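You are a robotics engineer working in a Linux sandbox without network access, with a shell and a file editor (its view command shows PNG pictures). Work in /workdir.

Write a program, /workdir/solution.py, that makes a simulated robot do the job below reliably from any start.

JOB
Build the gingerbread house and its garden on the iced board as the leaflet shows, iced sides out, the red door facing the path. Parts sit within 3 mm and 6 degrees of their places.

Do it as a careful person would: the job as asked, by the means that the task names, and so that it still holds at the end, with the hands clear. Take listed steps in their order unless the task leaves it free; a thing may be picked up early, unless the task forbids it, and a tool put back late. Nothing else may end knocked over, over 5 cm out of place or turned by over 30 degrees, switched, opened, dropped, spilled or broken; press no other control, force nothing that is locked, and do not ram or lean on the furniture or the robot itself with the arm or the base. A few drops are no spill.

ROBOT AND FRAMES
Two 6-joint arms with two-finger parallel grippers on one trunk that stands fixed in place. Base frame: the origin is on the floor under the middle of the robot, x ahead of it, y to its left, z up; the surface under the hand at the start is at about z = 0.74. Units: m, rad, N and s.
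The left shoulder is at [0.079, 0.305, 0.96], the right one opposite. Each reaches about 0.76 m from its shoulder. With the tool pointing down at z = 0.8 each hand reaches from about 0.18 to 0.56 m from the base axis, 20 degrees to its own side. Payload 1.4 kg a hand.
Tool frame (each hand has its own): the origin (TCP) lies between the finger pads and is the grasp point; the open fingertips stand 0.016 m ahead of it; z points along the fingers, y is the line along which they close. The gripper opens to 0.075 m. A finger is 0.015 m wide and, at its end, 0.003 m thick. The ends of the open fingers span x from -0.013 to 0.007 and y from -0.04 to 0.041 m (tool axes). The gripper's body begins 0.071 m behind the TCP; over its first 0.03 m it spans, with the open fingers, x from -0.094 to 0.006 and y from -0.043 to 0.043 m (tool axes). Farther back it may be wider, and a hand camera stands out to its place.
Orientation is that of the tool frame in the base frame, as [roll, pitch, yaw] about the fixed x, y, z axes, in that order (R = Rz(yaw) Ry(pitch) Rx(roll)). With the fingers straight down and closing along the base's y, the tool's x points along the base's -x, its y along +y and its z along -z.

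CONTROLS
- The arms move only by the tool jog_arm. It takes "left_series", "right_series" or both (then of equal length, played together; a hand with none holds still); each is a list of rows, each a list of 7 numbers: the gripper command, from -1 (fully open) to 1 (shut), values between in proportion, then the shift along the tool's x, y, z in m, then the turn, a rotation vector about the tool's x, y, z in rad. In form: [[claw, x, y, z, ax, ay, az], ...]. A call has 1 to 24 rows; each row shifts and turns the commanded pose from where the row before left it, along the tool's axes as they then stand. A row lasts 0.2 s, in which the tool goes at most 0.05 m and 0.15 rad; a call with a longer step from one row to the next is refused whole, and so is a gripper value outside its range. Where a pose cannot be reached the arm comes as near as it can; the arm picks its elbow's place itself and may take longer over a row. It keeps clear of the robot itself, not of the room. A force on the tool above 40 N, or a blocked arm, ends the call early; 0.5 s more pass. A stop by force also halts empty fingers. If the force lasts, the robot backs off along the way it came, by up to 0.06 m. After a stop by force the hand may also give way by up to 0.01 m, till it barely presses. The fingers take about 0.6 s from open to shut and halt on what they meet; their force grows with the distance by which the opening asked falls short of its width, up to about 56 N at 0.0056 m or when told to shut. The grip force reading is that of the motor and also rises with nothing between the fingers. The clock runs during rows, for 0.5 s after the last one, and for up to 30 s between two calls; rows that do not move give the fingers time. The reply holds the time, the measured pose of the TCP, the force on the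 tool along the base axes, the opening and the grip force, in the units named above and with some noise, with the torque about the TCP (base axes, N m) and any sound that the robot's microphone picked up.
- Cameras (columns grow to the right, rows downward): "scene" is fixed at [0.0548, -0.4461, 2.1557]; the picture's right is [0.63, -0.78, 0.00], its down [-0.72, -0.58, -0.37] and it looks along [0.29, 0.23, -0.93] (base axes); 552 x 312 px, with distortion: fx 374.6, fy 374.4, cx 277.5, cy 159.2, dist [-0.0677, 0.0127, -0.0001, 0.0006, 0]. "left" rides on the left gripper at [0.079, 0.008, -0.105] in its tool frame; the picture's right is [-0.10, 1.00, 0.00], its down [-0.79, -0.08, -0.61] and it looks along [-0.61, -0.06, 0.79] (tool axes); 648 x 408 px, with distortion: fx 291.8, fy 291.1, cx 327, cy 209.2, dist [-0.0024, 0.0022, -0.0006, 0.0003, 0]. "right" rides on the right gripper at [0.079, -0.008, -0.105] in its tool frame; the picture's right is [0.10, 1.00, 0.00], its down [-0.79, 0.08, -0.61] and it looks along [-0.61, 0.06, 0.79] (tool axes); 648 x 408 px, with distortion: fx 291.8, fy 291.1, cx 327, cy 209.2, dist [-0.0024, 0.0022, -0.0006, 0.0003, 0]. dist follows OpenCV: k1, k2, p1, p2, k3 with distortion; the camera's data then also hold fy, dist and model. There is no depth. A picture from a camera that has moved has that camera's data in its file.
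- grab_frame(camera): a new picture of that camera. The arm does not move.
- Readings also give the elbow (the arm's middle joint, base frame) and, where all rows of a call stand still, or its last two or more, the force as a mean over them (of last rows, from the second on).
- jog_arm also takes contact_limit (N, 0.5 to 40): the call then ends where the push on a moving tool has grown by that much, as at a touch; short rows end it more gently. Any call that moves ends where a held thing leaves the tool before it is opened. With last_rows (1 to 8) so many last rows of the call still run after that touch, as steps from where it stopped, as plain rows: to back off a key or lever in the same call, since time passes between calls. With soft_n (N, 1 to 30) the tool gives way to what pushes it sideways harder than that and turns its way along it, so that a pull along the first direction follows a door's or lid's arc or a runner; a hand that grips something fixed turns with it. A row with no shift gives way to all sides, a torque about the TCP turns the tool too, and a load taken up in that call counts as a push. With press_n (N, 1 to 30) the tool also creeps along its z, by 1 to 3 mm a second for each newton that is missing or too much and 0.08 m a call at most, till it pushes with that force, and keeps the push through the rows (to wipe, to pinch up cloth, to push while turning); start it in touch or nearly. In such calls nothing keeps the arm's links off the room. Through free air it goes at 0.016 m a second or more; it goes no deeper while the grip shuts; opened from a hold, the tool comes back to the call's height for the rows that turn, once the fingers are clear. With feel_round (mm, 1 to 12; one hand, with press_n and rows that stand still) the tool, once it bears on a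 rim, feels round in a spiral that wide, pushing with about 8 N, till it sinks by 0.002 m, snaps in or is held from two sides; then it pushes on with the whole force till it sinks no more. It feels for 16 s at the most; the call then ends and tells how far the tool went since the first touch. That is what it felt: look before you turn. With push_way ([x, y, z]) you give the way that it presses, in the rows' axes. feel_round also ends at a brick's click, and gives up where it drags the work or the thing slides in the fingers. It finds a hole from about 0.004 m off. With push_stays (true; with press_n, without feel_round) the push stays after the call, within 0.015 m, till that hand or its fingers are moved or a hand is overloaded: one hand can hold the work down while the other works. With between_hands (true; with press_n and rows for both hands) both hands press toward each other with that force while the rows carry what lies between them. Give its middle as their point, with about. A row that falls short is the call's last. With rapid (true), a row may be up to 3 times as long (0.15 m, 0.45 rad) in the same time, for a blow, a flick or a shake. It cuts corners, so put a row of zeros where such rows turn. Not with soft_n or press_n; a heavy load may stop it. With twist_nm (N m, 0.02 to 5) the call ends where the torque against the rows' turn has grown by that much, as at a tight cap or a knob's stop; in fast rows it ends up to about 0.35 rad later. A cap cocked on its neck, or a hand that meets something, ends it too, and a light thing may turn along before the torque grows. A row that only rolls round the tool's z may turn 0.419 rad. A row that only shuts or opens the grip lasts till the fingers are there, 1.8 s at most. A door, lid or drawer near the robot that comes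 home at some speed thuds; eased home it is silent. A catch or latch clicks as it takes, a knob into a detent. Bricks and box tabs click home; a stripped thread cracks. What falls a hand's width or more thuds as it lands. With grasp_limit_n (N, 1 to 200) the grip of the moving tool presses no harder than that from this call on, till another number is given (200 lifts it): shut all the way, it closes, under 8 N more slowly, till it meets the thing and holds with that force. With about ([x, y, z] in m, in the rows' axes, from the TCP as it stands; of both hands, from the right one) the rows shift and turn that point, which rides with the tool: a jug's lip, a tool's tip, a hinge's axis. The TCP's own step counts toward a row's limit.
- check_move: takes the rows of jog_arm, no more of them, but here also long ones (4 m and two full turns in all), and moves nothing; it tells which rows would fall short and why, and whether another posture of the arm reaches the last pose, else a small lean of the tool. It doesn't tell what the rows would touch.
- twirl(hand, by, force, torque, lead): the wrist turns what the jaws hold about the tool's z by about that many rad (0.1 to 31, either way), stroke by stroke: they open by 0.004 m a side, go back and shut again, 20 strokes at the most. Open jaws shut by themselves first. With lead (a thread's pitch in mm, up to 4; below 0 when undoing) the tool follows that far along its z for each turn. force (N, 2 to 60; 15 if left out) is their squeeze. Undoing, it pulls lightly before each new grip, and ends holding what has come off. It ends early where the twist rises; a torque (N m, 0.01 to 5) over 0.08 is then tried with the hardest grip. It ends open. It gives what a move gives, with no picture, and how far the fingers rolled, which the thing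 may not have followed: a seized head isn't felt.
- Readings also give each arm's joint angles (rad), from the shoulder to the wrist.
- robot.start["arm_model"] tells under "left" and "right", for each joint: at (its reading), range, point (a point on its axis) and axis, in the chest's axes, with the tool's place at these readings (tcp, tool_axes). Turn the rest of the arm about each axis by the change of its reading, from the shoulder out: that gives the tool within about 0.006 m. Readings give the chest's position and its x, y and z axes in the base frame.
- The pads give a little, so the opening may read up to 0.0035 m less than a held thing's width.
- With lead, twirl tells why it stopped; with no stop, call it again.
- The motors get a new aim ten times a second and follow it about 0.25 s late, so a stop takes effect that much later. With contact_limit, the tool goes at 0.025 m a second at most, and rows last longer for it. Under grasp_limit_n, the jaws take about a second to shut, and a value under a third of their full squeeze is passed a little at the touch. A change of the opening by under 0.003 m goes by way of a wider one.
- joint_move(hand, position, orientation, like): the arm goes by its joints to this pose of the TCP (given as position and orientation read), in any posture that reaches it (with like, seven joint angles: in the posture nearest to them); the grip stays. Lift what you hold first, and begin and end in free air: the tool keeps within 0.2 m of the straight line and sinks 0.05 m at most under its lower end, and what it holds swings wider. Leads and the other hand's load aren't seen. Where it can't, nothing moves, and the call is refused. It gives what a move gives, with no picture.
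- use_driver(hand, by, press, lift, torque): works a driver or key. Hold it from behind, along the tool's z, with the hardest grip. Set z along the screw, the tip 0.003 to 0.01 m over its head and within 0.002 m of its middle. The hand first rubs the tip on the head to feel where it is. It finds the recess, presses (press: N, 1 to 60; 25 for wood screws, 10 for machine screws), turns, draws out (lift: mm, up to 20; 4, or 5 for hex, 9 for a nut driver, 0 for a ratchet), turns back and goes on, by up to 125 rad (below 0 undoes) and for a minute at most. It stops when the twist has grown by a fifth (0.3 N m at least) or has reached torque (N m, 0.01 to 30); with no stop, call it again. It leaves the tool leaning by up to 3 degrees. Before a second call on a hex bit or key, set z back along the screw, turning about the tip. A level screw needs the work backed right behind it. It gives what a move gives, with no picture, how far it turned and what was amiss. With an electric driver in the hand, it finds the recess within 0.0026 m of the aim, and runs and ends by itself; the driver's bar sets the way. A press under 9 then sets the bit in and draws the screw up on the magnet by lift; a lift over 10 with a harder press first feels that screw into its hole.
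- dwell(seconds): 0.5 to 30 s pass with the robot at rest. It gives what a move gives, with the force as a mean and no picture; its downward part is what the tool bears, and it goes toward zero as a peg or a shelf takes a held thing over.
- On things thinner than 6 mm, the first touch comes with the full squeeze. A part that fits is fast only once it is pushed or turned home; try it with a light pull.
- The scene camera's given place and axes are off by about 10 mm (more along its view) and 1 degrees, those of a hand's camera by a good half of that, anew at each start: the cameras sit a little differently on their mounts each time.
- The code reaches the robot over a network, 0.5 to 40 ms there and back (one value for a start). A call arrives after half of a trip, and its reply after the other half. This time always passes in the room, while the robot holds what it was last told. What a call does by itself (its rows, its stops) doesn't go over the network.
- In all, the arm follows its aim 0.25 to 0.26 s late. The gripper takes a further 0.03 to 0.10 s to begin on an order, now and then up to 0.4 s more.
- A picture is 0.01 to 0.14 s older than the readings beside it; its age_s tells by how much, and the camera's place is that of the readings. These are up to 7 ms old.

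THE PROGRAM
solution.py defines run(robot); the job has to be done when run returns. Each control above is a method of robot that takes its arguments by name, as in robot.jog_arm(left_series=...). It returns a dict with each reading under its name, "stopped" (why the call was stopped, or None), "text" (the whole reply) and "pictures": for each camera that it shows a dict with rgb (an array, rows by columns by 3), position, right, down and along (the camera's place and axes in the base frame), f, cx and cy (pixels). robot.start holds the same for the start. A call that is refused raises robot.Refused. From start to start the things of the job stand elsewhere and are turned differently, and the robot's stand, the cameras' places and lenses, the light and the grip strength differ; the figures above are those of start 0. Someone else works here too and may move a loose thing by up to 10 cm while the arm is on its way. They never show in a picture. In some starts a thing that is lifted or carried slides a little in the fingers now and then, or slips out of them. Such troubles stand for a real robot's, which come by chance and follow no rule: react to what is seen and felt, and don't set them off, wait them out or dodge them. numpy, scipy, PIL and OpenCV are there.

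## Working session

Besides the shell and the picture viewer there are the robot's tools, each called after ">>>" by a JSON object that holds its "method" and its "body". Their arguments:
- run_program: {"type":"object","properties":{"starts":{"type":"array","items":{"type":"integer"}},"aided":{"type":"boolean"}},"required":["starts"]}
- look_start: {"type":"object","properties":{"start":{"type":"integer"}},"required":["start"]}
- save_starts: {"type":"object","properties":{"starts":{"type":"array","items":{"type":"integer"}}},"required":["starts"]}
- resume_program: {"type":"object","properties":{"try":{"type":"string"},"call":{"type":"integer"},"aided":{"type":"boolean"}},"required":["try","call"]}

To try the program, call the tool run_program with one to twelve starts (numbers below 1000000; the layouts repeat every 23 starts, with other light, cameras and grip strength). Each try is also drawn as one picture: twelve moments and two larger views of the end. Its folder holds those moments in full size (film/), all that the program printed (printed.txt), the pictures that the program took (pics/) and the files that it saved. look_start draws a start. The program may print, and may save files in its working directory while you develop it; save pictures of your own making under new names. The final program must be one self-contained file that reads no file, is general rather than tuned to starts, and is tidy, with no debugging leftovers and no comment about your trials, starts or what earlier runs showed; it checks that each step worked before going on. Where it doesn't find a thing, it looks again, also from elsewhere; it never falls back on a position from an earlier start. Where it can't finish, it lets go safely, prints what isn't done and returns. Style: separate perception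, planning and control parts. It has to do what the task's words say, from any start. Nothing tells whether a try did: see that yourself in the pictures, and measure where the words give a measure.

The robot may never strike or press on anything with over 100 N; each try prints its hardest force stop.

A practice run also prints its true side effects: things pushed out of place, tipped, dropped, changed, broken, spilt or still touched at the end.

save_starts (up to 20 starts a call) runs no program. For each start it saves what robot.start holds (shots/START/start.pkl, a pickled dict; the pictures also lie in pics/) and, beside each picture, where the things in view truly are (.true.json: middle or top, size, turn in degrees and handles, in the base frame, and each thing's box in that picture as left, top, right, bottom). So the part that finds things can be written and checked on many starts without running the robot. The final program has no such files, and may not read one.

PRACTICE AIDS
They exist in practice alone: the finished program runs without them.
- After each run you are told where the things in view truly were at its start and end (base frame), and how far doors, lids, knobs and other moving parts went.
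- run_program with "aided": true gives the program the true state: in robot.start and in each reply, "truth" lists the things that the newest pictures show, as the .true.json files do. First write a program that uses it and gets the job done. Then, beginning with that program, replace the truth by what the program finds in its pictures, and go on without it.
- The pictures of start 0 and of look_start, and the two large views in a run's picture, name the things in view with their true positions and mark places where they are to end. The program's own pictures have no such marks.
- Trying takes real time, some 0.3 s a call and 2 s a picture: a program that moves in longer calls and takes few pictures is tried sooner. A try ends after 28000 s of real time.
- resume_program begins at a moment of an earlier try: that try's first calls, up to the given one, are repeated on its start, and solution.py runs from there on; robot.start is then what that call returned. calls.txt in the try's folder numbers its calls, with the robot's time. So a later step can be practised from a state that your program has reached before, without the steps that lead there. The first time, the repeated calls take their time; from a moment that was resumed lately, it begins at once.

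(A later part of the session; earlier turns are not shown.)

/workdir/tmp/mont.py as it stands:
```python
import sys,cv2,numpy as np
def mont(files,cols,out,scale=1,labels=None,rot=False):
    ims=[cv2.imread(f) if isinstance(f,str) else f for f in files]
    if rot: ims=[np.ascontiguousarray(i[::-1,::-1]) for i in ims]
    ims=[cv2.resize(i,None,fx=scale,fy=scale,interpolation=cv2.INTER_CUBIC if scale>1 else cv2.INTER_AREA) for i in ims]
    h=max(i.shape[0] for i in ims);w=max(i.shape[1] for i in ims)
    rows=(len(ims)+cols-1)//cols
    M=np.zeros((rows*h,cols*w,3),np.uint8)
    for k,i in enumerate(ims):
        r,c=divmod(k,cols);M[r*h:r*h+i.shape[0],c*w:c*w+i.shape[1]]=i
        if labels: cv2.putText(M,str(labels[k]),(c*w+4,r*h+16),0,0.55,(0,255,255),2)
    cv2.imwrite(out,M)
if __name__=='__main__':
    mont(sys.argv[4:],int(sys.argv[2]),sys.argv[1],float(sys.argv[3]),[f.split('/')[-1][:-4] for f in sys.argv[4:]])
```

```bash
cd /workdir; cat src/40_vision.py
```

```text
# ============================================================================
# Perception: draw the model, and move it until its edges meet the picture's
# ============================================================================

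NEAR = 0.01
HIDDEN = list(PAINT).index("hidden")
TABLE = list(PAINT).index("table")
COLOURS = np.array(list(PAINT.values()), np.float32)


def spread(counts):
    """For runs of the given lengths: each item's run, and its place in it."""
    run = np.repeat(np.arange(len(counts)), counts)
    return run, np.arange(len(run)) - (np.cumsum(counts) - counts)[run]


def clip_near(starts, ends, owners):
    """Cut the faces' edges off at the camera's near plane."""
    keep = (starts[:, 2] > NEAR) | (ends[:, 2] > NEAR)
    starts, ends, owners = starts[keep], ends[keep], owners[keep]
    swap = (starts[:, 2] <= NEAR)[:, None]
    starts, ends = np.where(swap, ends, starts), np.where(swap, starts, ends)
    cut = np.flatnonzero(ends[:, 2] <= NEAR)
    if len(cut) == 0:
        return starts, ends, owners
    a, b = starts[cut], ends[cut]
    ends[cut] = a + (b - a) * ((NEAR - a[:, 2]) / (b[:, 2] - a[:, 2]))[:, None]
    anchor = np.zeros((owners.max() + 1, 3))
    anchor[owners[cut]] = ends[cut]
    return np.r_[starts, ends[cut]], np.r_[ends, anchor[owners[cut]]], np.r_[owners, owners[cut]]


def rasterise(starts, ends, owners, planes, lens, size):
    """Index of the nearest face at each pixel; face 0 is the backdrop."""
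    width, height = size
    starts, ends, owners = clip_near(starts, ends, owners)
    a, b = (p[:, :2] / p[:, 2:] * lens[:2] + lens[2:] for p in (starts, ends))
    top = np.clip(np.ceil(np.minimum(a[:, 1], b[:, 1])), 0, height).astype(int)
    bottom = np.clip(np.ceil(np.maximum(a[:, 1], b[:, 1])), 0, height).astype(int)
    edge, step = spread(bottom - top)
    row, a, b = top[edge] + step, a[edge], b[edge]
    cross = a[:, 0] + (row - a[:, 1]) / (b[:, 1] - a[:, 1]) * (b[:, 0] - a[:, 0])
    column = np.clip(np.ceil(cross), 0, width).astype(np.int64)
    order = np.sort((owners[edge].astype(np.int64) << 24) | (row << 12) | column)
    face, row, left = order[::2] >> 24, (order[::2] >> 12) & 4095, order[::2] & 4095
    length = (order[1::2] & 4095) - left
    plane = planes[face]
    nearness = (plane[:, 0] * (left - lens[2]) / lens[0]
                + plane[:, 1] * (row - lens[3]) / lens[1] + plane[:, 2])
    first = ((np.clip(nearness, 0, 200) * 2 ** 30).astype(np.int64) << 16) | face
    slope = (np.clip(plane[:, 0] / lens[0], -200, 200) * 2 ** 30).astype(np.int64) << 16
    before = np.cumsum(length) - length
    count = np.arange(length.sum())
    keys = np.repeat(first - slope * before, length) + np.repeat(slope, length) * count
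    buffer = np.zeros(width * height, np.int64)
    np.maximum.at(buffer, np.repeat(row * width + left - before, length) + count, keys)
    return (buffer & 65535).astype(np.int32).reshape(height, width)


def scaled_lens(lens, scale):
    return np.r_[lens[:2] * scale, (lens[2:] + 0.5) * scale - 0.5]


class Drawing:
    """The bodies as a camera would see them, drawn at twice the resolution."""

    def __init__(self, view, shrink):
        to_camera = inverse(view.camera.pose)
        self.lens = scaled_lens(view.lens, 1 / shrink)
        self.size = (view.size[0] // shrink, view.size[1] // shrink)
        up = to_camera[:3, 2]
        planes = [[up / (up @ apply(to_camera, (0, 0, TABLE_Z)))]]
        paints, bodies, rises = [[TABLE]], [[-1]], [[1.0]]
        starts, ends, owners, total = [], [], [], 1
        for index, body in enumerate(view.bodies):
            shape, pose = body.shape, to_camera @ body.pose
            normals = shape.normals @ pose[:3, :3].T
            reach = np.sum(normals * apply(pose, shape.centres), axis=1)
            shown = (reach < -1e-5)[shape.owners]
            starts.append(apply(pose, shape.starts[shown]))
            ends.append(apply(pose, shape.ends[shown]))
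            owners.append(shape.owners[shown] + total)
            planes.append(normals / np.minimum(reach, -1e-5)[:, None])
            paints.append(shape.paints)
            bodies.append(np.full(len(reach), index))
            rises.append(normals @ up)
            total += len(reach)
        self.planes, self.paints, self.bodies, self.rises = map(
            np.concatenate, (planes, paints, bodies, rises))
        self.faces = rasterise(
            *map(np.concatenate, (starts, ends, owners)), self.planes,
            scaled_lens(self.lens, 2), (2 * self.size[0], 2 * self.size[1]))

    def paint(self, photo, learn):
        """Colour the faces; with learn, as their insides look in the photo."""
        light = np.interp(self.rises, (-1, 0, 1), (0.35, 0.62, 1.0))
        colours = COLOURS[self.paints] * light[:, None]
        if learn:
            faces = self.faces.astype(np.float32)
            kernel = np.ones((7, 7), np.uint8)
            inside = (cv2.erode(faces, kernel) == cv2.dilate(faces, kernel))[::2, ::2]
            face, seen = self.faces[::2, ::2][inside], photo[inside]
            area = np.bincount(face, minlength=len(colours))[:, None]
            sums = np.stack([np.bincount(face, seen[:, c], len(colours)) for c in range(3)], 1)
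            weight = np.sqrt(area) * (self.paints != HIDDEN)[:, None]
            gain = (((sums / np.maximum(area, 1) * weight).sum(axis=0) + 1)
                    / ((colours * weight).sum(axis=0) + 1))
            colours = colours * np.clip(gain, 0.5, 1.6)
            trust = np.where(np.abs(sums - area * colours).max(axis=1, keepdims=True)
                             < 90 * area, 1.0, 0.0)
            colours = (sums * trust + 4 * colours) / (area * trust + 4)
        picture = colours.astype(np.float32)[self.faces]
        return cv2.resize(picture, self.size, interpolation=cv2.INTER_AREA)

    def nearest_face(self, pixels, normals):
        """The face in front at each edge pixel, and its point in the camera's axes."""
        rays = np.c_[(pixels - self.lens[2:]) / self.lens[:2], np.ones(len(pixels))]
        best, face = np.full(len(pixels), 0.2), np.zeros(len(pixels), int)
        for side in (-1.0, 0.0, 1.0):
            fine = np.rint((pixels + side * normals) * 2 + 0.5).astype(int)
            here = self.faces[fine[:, 1], fine[:, 0]]
            nearness = np.sum(self.planes[here] * (rays + np.c_[
                side * normals / self.lens[:2], np.zeros(len(pixels))]), axis=1)
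            closer = (nearness > best) & (here > 0)
            best, face = np.where(closer, nearness, best), np.where(closer, here, face)
        return face, rays / best[:, None]


class View:
    """A picture freed of distortion, with its camera and the bodies it may show."""

    def __init__(self, picture, camera, bodies):
        self.camera, self.bodies = camera, list(bodies)
        self.lens = np.array([picture["f"], picture.get("fy", picture["f"]),
                              picture["cx"], picture["cy"]], float)
        fx, fy, cx, cy = self.lens
        matrix = np.array([[fx, 0, cx], [0, fy, cy], [0, 0, 1]])
        rgb = np.asarray(picture["rgb"], np.float32)
        self.size = (rgb.shape[1], rgb.shape[0])
        maps = cv2.initUndistortRectifyMap(
            matrix, np.asarray(picture.get("dist", np.zeros(5)), float), None, matrix,
            self.size, cv2.CV_32FC1)
        self.photo = cv2.remap(rgb, *maps, cv2.INTER_CUBIC, borderMode=cv2.BORDER_REPLICATE)

    def shrunk(self, shrink):
        size = (self.size[0] // shrink, self.size[1] // shrink)
        return cv2.resize(self.photo[:size[1] * shrink, :size[0] * shrink], size,
                          interpolation=cv2.INTER_AREA)

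    def project(self, points):
        seen = apply(inverse(self.camera.pose), points)
        return seen[..., :2] / np.maximum(seen[..., 2:], NEAR) * self.lens[:2] + self.lens[2:]


def edge_pixels(picture, allowed):
    """Ridge pixels of the colour gradient, thinned out, with their normals."""
    gx, gy = (cv2.Sobel(picture, cv2.CV_32F, dx, 1 - dx, scale=0.125) for dx in (1, 0))
    xx, xy, yy = (cv2.transform(g, np.ones((1, 3))) for g in (gx * gx, gx * gy, gy * gy))
    strength = np.sqrt(xx + yy)
    rows, columns = np.nonzero((strength > 7) & allowed)
    xx, xy, yy = (cv2.blur(g, (3, 3))[rows, columns] for g in (xx, xy, yy))
    angle = 0.5 * np.arctan2(2 * xy, xx - yy)
    normals = np.c_[np.cos(angle), np.sin(angle)]
    dx, dy = np.rint(normals).astype(int).T
    here = strength[rows, columns]
    keep = ((here >= strength[rows + dy, columns + dx]) & (here > strength[rows - dy, columns - dx])
            & (np.hypot(xx - yy, 2 * xy) > 0.6 * (xx + yy)))
    rows, columns, normals = rows[keep], columns[keep], normals[keep]
    pick = np.unique((rows // 3) * 1000 + columns // 3, return_index=True)[1]
    return np.c_[columns[pick], rows[pick]].astype(float), normals[pick]


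def slopes(picture, pixels, normals, reach):
    """Colour gradient along each normal, in steps of half a pixel."""
    along = np.arange(-2 * reach - 1, 2 * reach + 2) / 2
    total = 0
    for side in (-0.8, 0.8):
        base = pixels + side * normals[:, ::-1] * (1, -1)
        grid = (base[:, None] + along[None, :, None] * normals[:, None]).astype(np.float32)
        total = total + cv2.remap(picture, grid, None, cv2.INTER_LINEAR,
                                  borderMode=cv2.BORDER_REPLICATE)
    return (total[:, 2:] - total[:, :-2]) / 2


class Edges:
    """Model edges in one view, each with its likeness to the photo along its normal."""

    WINDOW = 3

    def __init__(self, view, wanted, shrink, reach, learn):
        drawing, photo = Drawing(view, shrink), view.shrunk(shrink)
        model = cv2.GaussianBlur(drawing.paint(photo, learn), (0, 0), 0.9)
        photo = cv2.GaussianBlur(photo, (0, 0), 0.6)
        is_wanted = np.array([body in wanted for body in view.bodies] + [False])
        coarse = drawing.faces[::2, ::2]
        allowed = cv2.dilate(is_wanted[drawing.bodies][coarse].astype(np.uint8), np.ones((3, 3))) > 0
        allowed &= cv2.dilate((drawing.paints == HIDDEN)[coarse].astype(np.uint8), np.ones((7, 7))) == 0
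        allowed[:4], allowed[-4:], allowed[:, :4], allowed[:, -4:] = False, False, False, False
        pixels, normals = edge_pixels(model, allowed)
        face, points = drawing.nearest_face(pixels, normals)
        keep = is_wanted[drawing.bodies[face]]
        self.view, self.shrink, self.reach, self.lens = view, shrink, reach, drawing.lens
        self.pixels, self.normals, self.points = pixels[keep], normals[keep], points[keep]
        self.bodies = drawing.bodies[face[keep]]
        self.likeness = np.zeros((0, 4 * reach + 1))
        if len(self.pixels):
            self.likeness = self.compare(model, photo)

    def compare(self, model, photo):
        pattern = slopes(model, self.pixels, self.normals, self.WINDOW)
        seen = slopes(photo, self.pixels, self.normals, self.WINDOW + self.reach)
        taper = np.hanning(pattern.shape[1] + 4)[2:-2].astype(np.float32)
        windows = np.lib.stride_tricks.sliding_window_view
        product = np.einsum("nsck,nkc->ns", windows(seen, len(taper), axis=1),
                            pattern * taper[:, None])
        own = (np.sum(pattern ** 2, axis=2) @ taper)[:, None]
        other = windows(np.sum(seen ** 2, axis=2), len(taper), axis=1) @ taper
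        return product / np.sqrt(own * (other + 0.06 * own + 20) + 1e-6)

    def jacobian(self, free):
        """Shift of each edge along its normal for a nudge of each free body."""
        x, y, z = self.points.T
        nx, ny = (self.normals * self.lens[:2]).T
        pull = np.c_[nx / z, ny / z, -(nx * x + ny * y) / z ** 2]
        camera, columns = self.view.camera, []
        for body in free:
            carried = np.array([other.rides_on(body) for other in self.view.bodies], float)
            sign = carried[self.bodies] - camera.rides_on(body)
            to_body = inverse(body.pose) @ camera.pose
            force = pull @ to_body[:3, :3].T * sign[:, None]
            columns += [force, np.cross(apply(to_body, self.points), force)]
        return np.hstack(columns)

    def agreement(self):
        """For each body, the number of its edges and the share found in place."""
        middle = 2 * self.reach
        found = self.likeness[:, middle - 2:middle + 3].max(axis=1) > 0.7
        return {self.view.bodies[i]: (int(np.sum(self.bodies == i)), found[self.bodies == i].mean())
                for i in np.unique(self.bodies)}


class Prior:
    """What is known of a body's local pose: a mean, and a covariance about it."""

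    def __init__(self, mean, covariance):
        covariance = np.asarray(covariance, float)
        self.mean = mean.copy()
        self.covariance = covariance if covariance.ndim == 2 else np.diag(covariance ** 2)

    @property
    def sigma(self):
        return np.sqrt(np.diag(self.covariance))


def best_guess(merit, jacobian, centre, covariance, reach):
    """Among draws from the prior, the nudge that puts most edges on their like."""
    rng = np.random.default_rng(0)
    root = np.linalg.cholesky(covariance)
    soft = cv2.GaussianBlur(cv2.dilate(merit.astype(np.float32), np.ones((1, 3))), (9, 1), 1.6)
    soft = np.pad(soft - 0.7 * soft.mean(axis=1, keepdims=True), ((0, 0), (1, 1)))
    rows = np.arange(len(merit))[:, None]
    best = np.zeros(len(centre))
    for scale in (1.0, 1.0, 0.5, 0.3, 0.15):
        draws = best + scale * rng.standard_normal((300, len(centre)))
        draws[0] = best
        moves = jacobian @ (centre + draws @ root.T).T
        index = np.clip(np.rint(2 * (moves + reach)).astype(int) + 1, 0, soft.shape[1] - 1)
        best = draws[np.argmax(soft[rows, index].sum(axis=0) - 0.5 * np.sum(draws ** 2, axis=1))]
    return centre + root @ best


def solve_step(edge_sets, priors, search):
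    """One nudge of all free bodies; returns it with its covariance."""
    free = list(priors)
    covariance = np.zeros((6 * len(free),) * 2)
    for i, body in enumerate(free):
        covariance[6 * i:6 * i + 6, 6 * i:6 * i + 6] = priors[body].covariance
    centre = np.concatenate([offset(body.local, priors[body].mean) for body in free])
    information = np.linalg.inv(covariance)
    jacobian = np.vstack([edges.jacobian(free) for edges in edge_sets])
    likeness = np.vstack([edges.likeness for edges in edge_sets])
    if len(likeness) < 5:
        return centre, covariance
    reach = edge_sets[0].reach
    merit = np.clip(likeness, 0, 1) ** 3
    step = best_guess(merit, jacobian, centre, covariance, reach) if search else 0 * centre
    before, here, after = likeness[:, :-2], likeness[:, 1:-1], likeness[:, 2:]
    peak = np.where((here > before) & (here >= after) & (here > 0.5), merit[:, 1:-1], 0)
    place = (np.arange(1, likeness.shape[1] - 1) - 2 * reach
             + 0.5 * (after - before) / np.maximum(2 * here - before - after, 1e-6)) / 2
    rows = np.arange(len(likeness))
    for width in (3.0, 2.2, 1.6, 1.2, 1.0, 0.8, 0.8):
        miss = place - (jacobian @ step)[:, None]
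        weights = peak / (1 + (miss / width) ** 2) ** 2
        choice = weights.argmax(axis=1)
        weight = weights[rows, choice] / 0.7 ** 2
        hessian = information + (jacobian * weight[:, None]).T @ jacobian
        step = np.linalg.solve(hessian, information @ centre
                               + jacobian.T @ (weight * np.where(weight > 0, place[rows, choice], 0)))
    return step, np.linalg.inv(hessian)


# Stages of a fit: shrink factor, reach in pixels, search, learn the colours.
ROUGH = ((4, 12, True, False), (2, 6, False, False), (1, 4, False, True), (1, 3, False, True))
NORMAL = ((2, 8, True, False), (1, 4, False, True), (1, 3, False, True))
FINE = ((1, 5, False, True), (1, 3, False, True))


class Fit:
    """Moves the free bodies until the wanted ones match all the views."""

    def __init__(self, views, wanted, priors, stages=NORMAL):
        self.views, self.free = views, list(priors)
        for shrink, reach, search, learn in stages:
            self.edges = [Edges(view, wanted, shrink, reach, learn) for view in views]
            step, self.covariance = solve_step(self.edges, priors, search)
            for body, part in zip(self.free, step.reshape(-1, 6)):
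                body.local = body.local @ nudge(part)

    def posterior(self, body):
        i = 6 * self.free.index(body)
        return Prior(body.local, self.covariance[i:i + 6, i:i + 6])

    def agreement(self, body, view=None):
        """Number of the body's edges in sight, and the share of them that was found."""
        seen = [edges.agreement().get(body, (0, 0)) for edges in self.edges
                if view in (None, edges.view)]
        count = sum(n for n, _ in seen)
        return count, sum(n * share for n, share in seen) / max(count, 1)
```

```bash
cd /workdir; cat dev/eng.py dev/kit0.py dev/kit1.py
```

```text
import pickle,time,sys,glob,json
for f in ('src/10_geometry.py','src/20_shape.py','src/40_vision.py','dev/kit0.py'): exec(open('/workdir/'+f).read())
np.set_printoptions(precision=2,suppress=True,linewidth=170)
sys.path.insert(0,'/workdir/dev');sys.path.insert(0,'/workdir/tmp')
from mont import mont
def rpose(r,h): return frame(r[h+'_position'],Rotation.from_euler('xyz',r[h+'_orientation']).as_matrix())
def cpose(p): return frame(p['position'],orthonormal(np.array([p['right'],p['down'],p['along']]).T))
def overlay(e,s=2):
    v=e.view;I=cv2.resize(np.clip(v.photo,0,255).astype(np.uint8)[:,:,::-1],None,fx=s,fy=s,interpolation=cv2.INTER_CUBIC)
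    m=2*e.reach;ok=e.likeness[:,m-2:m+3].max(1)>0.7
    for p,o in zip(e.pixels,ok):
        q=(p+.5)*s*e.shrink-.5
        cv2.circle(I,(int(q[0]*8),int(q[1]*8)),6*s//2,(0,255,0) if o else (255,0,255),-1,cv2.LINE_AA,3)
    return np.ascontiguousarray(I[::-1,::-1])
def synth(v,learn=True):
    return np.clip(Drawing(v,1).paint(v.photo,learn),0,255).astype(np.uint8)[::-1,::-1,::-1].copy()
def handrig(D,T,M,w,paint='metal'):
    tool=Body('tool',palm_shape(),None,T.copy());cam=Body('cam',None,tool,M.copy())
    F=[Body('f',finger_shape(D,s,paint),tool,shift(y=s*w/2)) for s in (1,-1)]
    return tool,cam,F
def peak_near(L,reach,centre=0,width=1.5):
    before,here,after=L[:,:-2],L[:,1:-1],L[:,2:]
    peak=np.where((here>before)&(here>=after)&(here>0.5),np.clip(here,0,1)**3,0)
    place=(np.arange(1,L.shape[1]-1)-2*reach+0.5*(after-before)/np.maximum(2*here-before-after,1e-6))/2
    w=peak/(1+((place-np.reshape(centre,(-1,1)))/width)**2)**2
    c=w.argmax(1);r=np.arange(len(L))
    return np.where(w[r,c]>0,place[r,c],0),w[r,c]
def bundle(views,wanted,priors,D,names,build,iters=3,reach=5,dsig=3.0,delta=0.5,verbose=True,w0=3):
    D0=dict(D)
    flat=lambda v:cv2.GaussianBlur(Drawing(v,1).paint(v.photo,False),(0,0),0.9)
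    for it in range(iters):
        build(D)
        E=[Edges(v,wanted,1,reach,True) for v in views]
        views=[e.view for e in E if len(e.pixels)];E=[e for e in E if len(e.pixels)]
        free=list(priors)
        J=np.vstack([e.jacobian(free) for e in E]);L=np.vstack([e.likeness for e in E])
        if it%2==0 or True:
            M0=[flat(v) for v in views];cols=[]
            for n in names:
                D[n]+=delta;build(D);c=[]
                for e,m in zip(E,M0):
                    m1=flat(e.view)
                    if np.abs(m1-m).max()<1: c.append(np.zeros(len(e.pixels)));continue
                    a=peak_near(e.compare(m,m1),reach)[0]-peak_near(e.compare(m,m),reach)[0]
                    c.append(np.clip(a,-2.5,2.5)/delta)
                D[n]-=delta;cols.append(np.concatenate(c))
            build(D)
        if names: J=np.c_[J,np.array(cols).T]
        info=np.zeros((J.shape[1],)*2)
        for i,b in enumerate(free): info[6*i:6*i+6,6*i:6*i+6]=np.linalg.inv(priors[b].covariance)
        for i in range(len(names)): info[6*len(free)+i,6*len(free)+i]=1/dsig**2
        centre=np.r_[np.concatenate([offset(b.local,priors[b].mean) for b in free]),[D0[n]-D[n] for n in names]]
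        step=0*centre
        for width in (w0,w0,2,1.5,1,1):
            y,w=peak_near(L,reach,J@step,width);w=w/0.5
            H=info+(J*w[:,None]).T@J
            step=np.linalg.solve(H,info@centre+J.T@(w*y))
        for i,b in enumerate(free): b.local=b.local@nudge(step[6*i:6*i+6])
        for i,n in enumerate(names): D[n]+=step[6*len(free)+i]
        r=y-J@step;sg=np.sqrt(np.diag(np.linalg.inv(H)))[6*len(free):]
        if verbose: print('it',it,'n',len(y),'inl %.2f rms %.3f'%((w>0.5).mean(),np.sqrt((w*r*r).sum()/w.sum())),flush=True)
    build(D)
    if verbose: print(', '.join('%s=%.2f(%.2f)'%(n,D[n],s) for n,s in zip(names,sg)))
    return E
def ortho(v,body,x0,x1,z0,z1,y=-3.5,s=8,grid=10,gamma=0.75):
    X,Z=np.meshgrid(np.arange(x0,x1,1/s),np.arange(z1,z0,-1/s))
    uv=v.project(apply(body.pose,np.stack([X,X*0+y,Z],-1)*MM)).astype(np.float32)
    I=cv2.remap(v.photo,uv,None,cv2.INTER_CUBIC)
    I=(255*(np.clip(I,0,255)/255)**gamma).astype(np.uint8)[:,:,::-1].copy()
    for x in range(-(-x0//grid)*grid,x1,grid):
        for z in range(-(-z0//grid)*grid,z1+1,grid): cv2.circle(I,(int((x-x0)*s),int((z1-z)*s)),1,(255,255,0),-1)
        cv2.putText(I,str(x),(int((x-x0)*s)-10,10),0,0.35,(0,255,255))
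    for z in range(-(-z0//grid)*grid,z1,grid): cv2.putText(I,str(z),(0,int((z1-z)*s)+4),0,0.35,(0,255,255))
    return I
def plain(outline,holes=()):
    s=Shape();s.panel(outline,holes);return s.finish()
def rackpose(x,y,yaw,h=0.758): return shift(x,y,h)@turn(z=yaw*DEG)
exec(open('/workdir/dev/kit1.py').read())
import os
if os.path.exists('/workdir/dev/D.json'): D.update(json.load(open('/workdir/dev/D.json')))
def saveD(names):
    p='/workdir/dev/D.json';J=json.load(open(p)) if os.path.exists(p) else {}
    J.update({n:float(D[n]) for n in names});json.dump(J,open(p,'w'))
THICK=7.0
D=dict(base_x=137,base_y=122,base_h=12,top_x=130,top_y=115,top_h=24.5,round=2.0,
  g_front=-10,g_back=70,g_len=25,slot_w=4.6,tree_x=91,tree_y=-50,tree_len=9,fence_x=60,fence_y=-100,fence_len=19,cane_x=35,cane_y=-59,cane_r=4.5,
  b_y0=-26,b_dy=-16,b_x=3,b_r=5.5,b_h=0.6,
  f_x=6.5,f_z0=13,f_i0=0.7,f_o0=3.2,f_b0=-7,f_z1=-18,f_o1=8.2,f_b1=-33,f_z2=-60,f_o2=25.3,f_i2=4.6,f_z3=-69,f_b2=-61,
  p_x=145,p_y=75,p_h=18,r_x=120,r_y=75,r_h=18)
def board_shape(D):
    s=Shape();h=D['top_h'];r=D['round']
    s.box((-D['base_x'],-D['base_y'],-h),(D['base_x'],D['base_y'],D['base_h']-h),'slate')
    R=lambda i:rectangle(-D['top_x']+i,-D['top_y']+i,D['top_x']-i,D['top_y']-i)
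    s.loft([lying(R(0),D['base_h']-h),lying(R(0),-r),lying(R(r),0)],'snow')
    w=D['slot_w']
    S=[(0,D['g_front'],D['g_len']),(0,D['g_back'],D['g_len'])]
    for k in (-1,1):
        S+=[(k*D['tree_x'],D['tree_y'],D['tree_len']),(k*D['fence_x'],D['fence_y'],D['fence_len'])]
        s.face([lying(arc(k*D['cane_x'],D['cane_y'],D['cane_r'],count=14),0.05)],'hole')
    for x,y,l in S: s.face([lying(rectangle(x-l,y-w,x+l,y+w),0.05)],'hole')
    for k in range(6): s.face([lying(arc(D['b_x']*(-1 if k%2 else 1)*D.get('bs',1),D['b_y0']+k*D['b_dy'],D['b_r'],count=14),D['b_h'])],'button')
    return s.finish()
def rack_shape(x,y,h):
    s=Shape();s.box((-x,-y,-h),(x,y,0),'wood');return s.finish()
def finger_shape(D,side,paint='metal'):
    s=Shape();rings=[]
    inner=lambda z:np.interp(z,(D['f_z2'],D['f_z0']),(D['f_i2'],D['f_i0']))
    outer=lambda z:np.interp(z,(D['f_z2'],D['f_z1'],D['f_z0']),(D['f_o2'],D['f_o1'],D['f_o0']))
    for z,b in ((D['f_z3'],-94),(D['f_z2'],-94),(-49,-88),(-38,D['f_b2']),(D['f_z1'],D['f_b1']),(D['f_z0'],D['f_b0'])):
        y=sorted((side*inner(z),side*outer(z)))
        rings.append(lying(rectangle(b,y[0],D['f_x'],y[1]),z))
    s.loft(rings,paint)
    s.box((-94,min(-34*side,28*side),-77),(7,max(-34*side,28*side),D['f_z3']+1),'hidden')
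    return s.finish()
def palm_shape():
    s=Shape();s.box((-94,-48,-101),(7,48,-75),'hidden');return s.finish()
D.update(THICK=7.0,pw=2.5,ph=1.3,sr=2.7,sh=2.0,
 # gable (origin at shoulder line)
 G_w=58,G_apex=107,G_n0=37.5,G_n1=46,G_nz=29,G_ten=25,G_td=12,G_tab=31,G_tw=7,G_tw2=6,G_th=10,G_tk=6,
 G_lx=32,G_lz=68,G_la=100,G_dw=13,G_dz=29,G_wz=66,G_wr=8.6,G_sx=23.5,G_s0=8,G_sd=12,G_kx=7,G_kz=17,
 G_oz=46,G_or=16.3,G_dotz=11,G_dotx=12,
 # wall (origin at the bottom)
 W_w=56,W_h=58,W_n0=35.5,W_n1=44.5,W_nz=32,W_cx=16.2,W_cz=28,W_a=8.7,W_b=10,W_pw=2,
 # roof (origin at the bottom)
 R_w=62,R_h=88,R_x0=35.5,R_x1=45,R_z0=50,R_z1=66,R_p=19.2,R_r=9.2,R_rz=8.5,R_a0=78.5,R_a1=61.5,R_a2=43.5,R_a3=28.5,R_a4=14.5,R_s=-1.5,
 T_w0=26,T_x1=11,T_z1=29,T_w1=19,T_x2=7,T_z2=54,T_w2=12.5,T_h=77,T_in=2,T_ten=8,T_td=12,
 S_w0=21,S_x1=8.5,S_z1=21.5,S_w1=15.5,S_x2=5.5,S_z2=40,S_w2=10,S_h=57,
 F_w=30,F_z=25,F_h=32,F_r0=8,F_r1=19,F_rx=27,F_p0=2,F_p1=26,F_px=7.5,F_ten=18,
 C_r=4,C_R=10.5,C_z=50.5,C_end=47,C_p=18,C_ph=0,K_r=5.5,K_l=60,K_p=18.5,K_ph=0,
 cr_x=42,cr_l=3,cr_w=8,cr_h=11)
for i,(x,z) in enumerate(((0,60),(6,40),(-6.5,36),(0,23),(10.5,11),(-12,9))): D['T_dx%d'%i]=x;D['T_dz%d'%i]=z
for i,(x,z) in enumerate(((0,44),(5,29),(-5,26),(0,17),(9,8),(-9,6))): D['S_dx%d'%i]=x;D['S_dz%d'%i]=z
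class NS:
    def __init__(s,D): s.__dict__=D
def gable_shape(D,door):
    d=NS(D);s=Shape();A=d.G_apex;c=0.5**0.5
    P=lambda u,h:(c*(u+h),A+c*(h-u))
    half=[(d.G_ten,-d.G_td),(d.G_ten,0),(d.G_w,0),(d.G_w,A-d.G_w),(d.G_n1,A-d.G_n1),(d.G_n1,d.G_nz),(d.G_n0,d.G_nz),(d.G_n0,A-d.G_n0),
      P(d.G_tab+d.G_tw,0),P(d.G_tab+d.G_tw,d.G_tk),P(d.G_tab+d.G_tw2,d.G_th),P(d.G_tab-d.G_tw2,d.G_th),P(d.G_tab-d.G_tw,d.G_tk),P(d.G_tab-d.G_tw,0),(0,A)]
    s.panel(mirrored(half))
    s.pipe([(-d.G_lx,d.G_lz),(0,d.G_la),(d.G_lx,d.G_lz)],d.pw,d.ph)
    if door:
        o=np.r_[[(d.G_dw,0)],arc(0,d.G_dz,d.G_dw,None,0,180,9),[(-d.G_dw,0)]]
        s.ice(o,'red');s.pipe(o,d.W_pw,d.ph)
        s.pipe(arc(0,d.G_wz,d.G_wr,None,0,359.9,13),3.2,d.ph+.3,'green')
        for k,p in enumerate(('red','green','yellow','red')):
            for x in (-1,1): s.sweet(x*d.G_sx,d.G_s0+k*d.G_sd,p,d.sr,d.sh)
        s.sweet(d.G_kx,d.G_kz,'yellow',2,d.sh)
    else:
        s.ice(arc(0,d.G_oz,d.G_or,count=18),'pane');s.pipe(arc(0,d.G_oz,d.G_or,None,0,359.9,19),d.W_pw,d.ph)
        s.pipe([(-d.G_or,d.G_oz),(d.G_or,d.G_oz)],d.W_pw,d.ph);s.pipe([(0,d.G_oz-d.G_or),(0,d.G_oz+d.G_or)],d.W_pw,d.ph)
        for k in range(-2,3): s.sweet(k*d.G_dotx,d.G_dotz,'icing',d.sr,d.sh)
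    return s.finish()
def wall_shape(D):
    d=NS(D);s=Shape()
    s.panel(mirrored([(d.W_n0,0),(d.W_n0,d.W_nz),(d.W_n1,d.W_nz),(d.W_n1,0),(d.W_w,0),(d.W_w,d.W_h)]))
    for x in (-d.W_cx,d.W_cx):
        s.ice(rectangle(x-d.W_a,d.W_cz-d.W_b,x+d.W_a,d.W_cz+d.W_b),'pane')
        for k in (-1,0,1):
            s.pipe([(x+k*d.W_a,d.W_cz-d.W_b-.7),(x+k*d.W_a,d.W_cz+d.W_b+.7)],d.W_pw,d.ph)
            s.pipe([(x-d.W_a-.7,d.W_cz+k*d.W_b),(x+d.W_a+.7,d.W_cz+k*d.W_b)],d.W_pw,d.ph)
    return s.finish()
def roof_shape(D):
    d=NS(D);s=Shape()
    s.panel(rectangle(-d.R_w,0,d.R_w,d.R_h),[rectangle(k*d.R_x0,d.R_z0,k*d.R_x1,d.R_z1) for k in (-1,1)])
    for i,p in enumerate(('green','red','yellow','green','red')):
        z=D['R_a%d'%i]
        for k in ((-1,0,1) if i==1 else np.arange(6)-2.5):
            s.pipe(arc(k*d.R_p,z,d.R_r,d.R_rz,180,360,7),d.pw,d.ph);s.sweet(k*d.R_p,z+d.R_s,p,d.sr,d.sh)
    return s.finish()
def inset(loop,by):
    loop=anticlockwise(loop);n=len(loop)
    return ribbon(np.r_[loop[-1:],loop,loop[:1]],2*by)[n+2:][::-1][1:-1]
def tree_shape(D,k):
    g=lambda n:D[k+'_'+n];s=Shape()
    crown=[(g('w0'),0),(g('x1'),g('z1')),(g('w1'),g('z1')),(g('x2'),g('z2')),(g('w2'),g('z2')),(D['T_tip'],g('h'))]
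    s.panel(mirrored([(D['T_ten'],-D['T_td']),(D['T_ten'],0)]+crown))
    s.ice(inset(mirrored(crown[:-1]+[(0,g('h')+2.4)]),D['T_in']),'green' if k=='T' else 'icing')
    for i,p in enumerate(('yellow','red','yellow','red','yellow','red')): s.sweet(g('dx%d'%i),g('dz%d'%i),p if k=='T' else 'blue',D['T_sr'],D['sh'])
    return s.finish()
D['T_sr']=2.2
def fence_shape(D):
    d=NS(D);s=Shape();w=d.F_w
    s.panel(mirrored([(d.F_ten,-d.T_td),(d.F_ten,0),(w,0),(w,d.F_z),(.75*w,d.F_h),(.5*w,d.F_z),(.25*w,d.F_h),(0,d.F_z)]))
    for z in (d.F_r0,d.F_r1): s.pipe([(-d.F_rx,z),(d.F_rx,z)],d.pw,d.ph)
    for k in (-3,-1,1,3): s.pipe([(k*d.F_px,d.F_p0),(k*d.F_px,d.F_p1)],d.W_pw,d.ph)
    return s.finish()
D.update(STRIPE=9.0,T_tip=1.2,T_h=78,S_h=57.5)
def cane_shape(D):
    global STRIPE
    d=NS(D);s=Shape();STRIPE=d.STRIPE
    a=np.r_[0,np.linspace(0,np.pi,9),np.pi];z=np.r_[-12-d.C_z,np.zeros(9),d.C_end-d.C_z]+d.C_z
    sides=np.c_[np.cos(a),0*a,-np.sin(a)]
    s.candy(np.c_[d.C_R+0*a,0*a,z]-d.C_R*sides,sides,d.C_r,d.C_ph);return s.finish()
def stick_shape(D):
    global STRIPE
    d=NS(D);s=Shape();STRIPE=d.K_s
    s.candy(np.array([(-d.K_l,0,0),(d.K_l,0,0)]),[(0,0,-1)]*2,d.K_r,d.K_ph);return s.finish()
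D['K_s']=9.0
def rack_shape(x,y,h,r=2.0):
    s=Shape();R=lambda i:rectangle(-x+i,-y+i,x-i,y-i)
    s.loft([lying(R(0),-h),lying(R(0),-r),lying(R(r),0)],'wood');return s.finish()
D.update(p_r=2,r_r=2)
FD=dict(f_x=6.5,f_z0=13,f_i0=0.5,f_i2=3.5,f_o0=3.2,f_o1=8.2,f_o2=15.5,f_o3=20,f_z1=-18,f_b0=-7,f_b1=-31,f_b2=-52,f_b3=-75)
D.update(FD)
def finger_shape(D,side,paint='metal'):
    d=NS(D);s=Shape()
    z=np.array([-47,-35,d.f_z1,d.f_z0]);inner=np.interp(z,(-47,d.f_z0),(d.f_i2,d.f_i0));outer=np.array([d.f_o3,d.f_o2,d.f_o1,d.f_o0]);back=np.array([d.f_b3,d.f_b2,d.f_b1,d.f_b0]);front=z*0+d.f_x
    A,B,C,E=[np.c_[x,side*y,z] for x,y in ((front,inner),(front,outer),(back,outer),(back,inner))]
    faces=[np.r_[B,A[::-1]],np.r_[A,E[::-1]],[A[-1],B[-1],C[-1],E[-1]]]
    for a,b in ((C,B),(E,C)): faces+=[[a[i],a[i+1],b[i+1],b[i]] for i in range(3)]
    for f in faces: s.face([np.array(f)[::side]],paint)
    s.box((-94,min(2*side,27*side),-69),(7,max(2*side,27*side),-47),'hidden')
    s.box((-94,min(-34*side,28*side),-77),(7,max(-34*side,28*side),-68),'hidden')
    return s.finish()
```

```bash
cd /workdir; cat dev/base.py dev/bot.py; cat tmp/t10.py
```

```text
import numpy as np, cv2, pickle, time
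from scipy.spatial.transform import Rotation as Rot
def T_of(R,p):
    T=np.eye(4);T[:3,:3]=R;T[:3,3]=p;return T
def inv(T):
    return T_of(T[:3,:3].T,-T[:3,:3].T@T[:3,3])
def rv(v): return Rot.from_rotvec(v).as_matrix()
def Rz(a): return rv([0,0,a])
def Ry(a): return rv([0,a,0])
def Rx(a): return rv([a,0,0])
def logR(R): return Rot.from_matrix(R).as_rotvec()
DOWN=np.diag([-1.,1,-1])
def pose(r,h): return T_of(Rot.from_euler('xyz',r[h+'_orientation']).as_matrix(),r[h+'_position'])
def campose(p): 
    R=np.array([p['right'],p['down'],p['along']]).T
    u,_,vt=np.linalg.svd(R)
    return T_of(u@vt,p['position'])
def Kmat(p): return np.array([[p['f'],0,p['cx']],[0,p['fy'],p['cy']],[0,0,1.]])
def ray_plane(p,uv,z,T=None):
    T=campose(p) if T is None else T
    n=cv2.undistortPoints(np.array(uv,float).reshape(-1,1,2),Kmat(p),np.array(p['dist'],float)).reshape(-1,2)
    d=np.c_[n,np.ones(len(n))]@T[:3,:3].T
    return T[:3,3]+d*((z-T[2,3])/d[:,2:3])
class Kin:
    def __init__(s,start,h):
        m=start['arm_model'][h];i=[0,1,3,4,5,6];c=np.array(start['chest position'])
        s.q0=np.array(m['at'])[i];s.lim=np.array(m['range'])[i]
        s.pt=np.array(m['point'])[i]+c;s.ax=np.array(m['axis'])[i];s.ax/=np.linalg.norm(s.ax,axis=1)[:,None]
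        R=np.array(m['tool_axes']).T;u,_,vt=np.linalg.svd(R)
        s.T0=T_of(u@vt,np.array(m['tcp'])+c)
    def fk(s,q,jac=False):
        T=np.eye(4);A=[];P=[]
        for k in range(6):
            A.append(T[:3,:3]@s.ax[k]);P.append(T[:3,:3]@s.pt[k]+T[:3,3])
            R=rv(s.ax[k]*(q[k]-s.q0[k]));T=T@T_of(R,s.pt[k]-R@s.pt[k])
        T=T@s.T0
        if not jac: return T
        A=np.array(A);P=np.array(P)
        return T,np.r_[np.cross(A,T[:3,3]-P).T,A.T],P
    def ik(s,G,q):
        q=np.array(q,float)
        for it in range(60):
            T,J,_=s.fk(q,True)
            e=np.r_[G[:3,3]-T[:3,3],0.3*logR(G[:3,:3]@T[:3,:3].T)]
            if np.abs(e).max()<1e-5: break
            J=J*np.array([1,1,1,.3,.3,.3])[:,None]
            dq=J.T@np.linalg.solve(J@J.T+1e-4*np.eye(6),e)
            dq*=min(1,0.4/np.abs(dq).max())
            q=np.clip(q+dq,s.lim[:,0],s.lim[:,1])
        return q,np.linalg.norm(e)
def joints(r,h): return np.array(r[h+'_joint angles'])[[0,1,3,4,5,6]]
def rows_between(A,B,g,ds=0.045,da=0.14,nmin=1):
    w=logR(A[:3,:3].T@B[:3,:3]);d=B[:3,3]-A[:3,3]
    n=max(nmin,int(np.ceil(max(np.linalg.norm(d)/ds,np.linalg.norm(w)/da))))
    rows=[];R=A[:3,:3]
    for k in range(n):
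        rows.append([g]+list(map(float,R.T@d/n))+list(map(float,w/n)));R=R@rv(w/n)
    return rows
SIDE={'left':1,'right':-1}
QLO=np.array([-2.58,-1.535,0.035,-1.535,0.035,-2.059]);QHI=np.array([3.019,2.059,3.054,1.535,3.106,2.059])
def fk(q,h,links=False):
    s=SIDE[h]
    R=Rz(-s*q[0]);p0=np.array([.06,s*.3,.96])+R@[.02,0,0]
    R=R@Ry(q[1]);p1=p0+R@[0,0,.264]
    R=R@Ry(q[2]-np.pi/2);p2=p1+R@[.245,0,.06]
    R=R@Ry(q[3]);p3=p2+R@[.074,0,0]
    R=R@Rz(s*(q[4]-np.pi/2))@Rx(-s*q[5]);p=p3+R@[.1663,0,-.044]
    T=T_of(R@Ry(np.pi/2),p)
    return (T,[p0,p1,p2,p3]) if links else T
def ik(T,h):
    "returns q, margin (rad) ; margin<0 unreachable"
    s=SIDE[h];x,z=T[:3,0],T[:3,2]
    W=T[:3,3]-.1663*z-.044*x-[.06,s*.3,.96]
    a=np.arctan2(W[1],W[0]);Ra=Rz(a)
    W=Ra.T@W;z=Ra.T@z;x=Ra.T@x
    pitch=np.arctan2(-z[2],z[0])
    px,pz=W[0]-.02-.074*np.cos(pitch),W[2]+.074*np.sin(pitch)
    L1,L2=.264,np.hypot(.245,.06);b=np.arctan2(.06,.245)
    d=np.hypot(px,pz);c=(d*d-L1*L1-L2*L2)/(2*L1*L2)
    e=np.arccos(np.clip(c,-1,1))
    q2=np.arctan2(px,pz)-np.arctan2(L2*np.sin(e),L1+L2*np.cos(e))
    q3=e+b
    q4=pitch-(q2+q3-np.pi/2)
    yaw=np.arcsin(np.clip(z[1],-1,1))
    v=(Ry(pitch)@Rz(yaw)).T@(-x)
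    roll=np.arctan2(-v[1],v[2])
    q=np.array([-s*a,q2,q3,q4,np.pi/2+s*yaw,-s*roll])
    m=min((q-QLO).min(),(QHI-q).min(),(e-0.25) if c<1 else -0.25-(c-1)*5)
    return q,m
np.set_printoptions(precision=4,suppress=True,linewidth=170)
def look(tgt,az,el,dist,off=15):
    az,el=np.radians(az),np.radians(el)
    d=np.array([np.cos(az)*np.cos(el),np.sin(az)*np.cos(el),-np.sin(el)])
    c=np.array(tgt)-d*dist
    pitch=np.pi/2-el+np.radians(off-37.7)
    R=Rz(az)@Ry(-pitch)@DOWN
    return T_of(R,c-R@np.array([0.079,0,-0.105]))
class Bot:
    def __init__(s,robot):
        s.robot=robot;s.r=robot.start;s.cmd={h:pose(s.r,h) for h in SIDE};s.g={h:-1 for h in SIDE};s.log=[];s.pics=[]
    def send(s,h,poses,still=0,**kw):
        rows=[];A=s.cmd[h]
        for G in poses: rows+=rows_between(A,G,s.g[h]);A=G
        rows+=[[s.g[h],0,0,0,0,0,0]]*still
        while rows:
            s.r=s.robot.jog_arm(**{h+'_series':rows[:24]},**kw);rows=rows[24:]
            if s.r['stopped']: print('STOP',s.r['text']);break
        s.cmd[h]=A;s.log.append((h,A,s.r))
        P=pose(s.r,h);e=inv(A)@P
        if np.linalg.norm(e[:3,3])>0.02 or np.linalg.norm(logR(e[:3,:3]))>0.07: print('OFF',e,s.r['text'])
        return s.r
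    def travel(s,h,G,zmin=0.0,still=1):
        q0=ik(s.cmd[h],h)[0];q1,m=ik(G,h);assert m>0,(G,q1,m)
        n=int(np.ceil(max(np.abs(q1-q0).max()/0.08,1)))
        P=[fk(q0+(q1-q0)*k/n,h) for k in range(1,n+1)]
        return s.send(h,P,still)
    def snap(s,h,tag=''):
        p=s.robot.grab_frame(camera=h)['pictures'][h];s.pics.append(dict(h=h,pic=p,r=s.r,tag=tag));return p
    def save(s): pickle.dump((s.log,s.pics),open('log.pkl','wb'))
exec(open('/workdir/dev/eng.py').read())
THICK=6.7
log,pics=pickle.load(open('runs/006_start2/log.pkl','rb'))
V=[];pri={};FF=[];cams={}
SH={s:finger_shape(D,s) for s in (1,-1)}
for n in [2]+list(range(3,23)):
  st=pickle.load(open(f'shots/{n}/start.pkl','rb'))
  for h in ('left','right'):
    M0=inverse(rpose(st,h))@cpose(st['pictures'][h])
    tool=Body('tool',palm_shape(),None,rpose(st,h));cam=Body('cam',None,tool,M0.copy());cams[n,h]=cam;pri[cam]=Prior(M0,[.003]*3+[.01]*3)
    L=[(st['pictures'][h],st[h+'_grip_width'])]+([(pics[k]['pic'],pics[k]['r'][h+'_grip_width']) for k in range(30,40) if pics[k]['h']==h] if n==2 else [])
    for p,w in L:
        F=[Body('f',SH[s],tool,shift(y=s*w/2)) for s in (1,-1)];FF+=list(zip(F,(1,-1)))
        V.append(View(p,cam,[tool]+F))
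    f=Fit(V[-len(L):],[f for f,_ in FF],{cam:pri[cam]},NORMAL)
def build(D):
    SH={s:finger_shape(D,s) for s in (1,-1)}
    for f,s in FF: f.shape=SH[s]
names=list(FD)
E=bundle(V,[f for f,_ in FF],pri,D,names,build,iters=4,reach=5,dsig=3,delta=0.4);saveD(names)
for h in ('left','right'):
    X=np.array([offset(pri[c].mean,c.local)*1e3 for k,c in cams.items() if k[1]==h]);print(h,X.mean(0),X.std(0));print(X[:6])
mont([overlay(E[k],2)[:520,150:1150] for k in (1,4,7,10,14,19)],2,'tmp/b.png',0.8)
```

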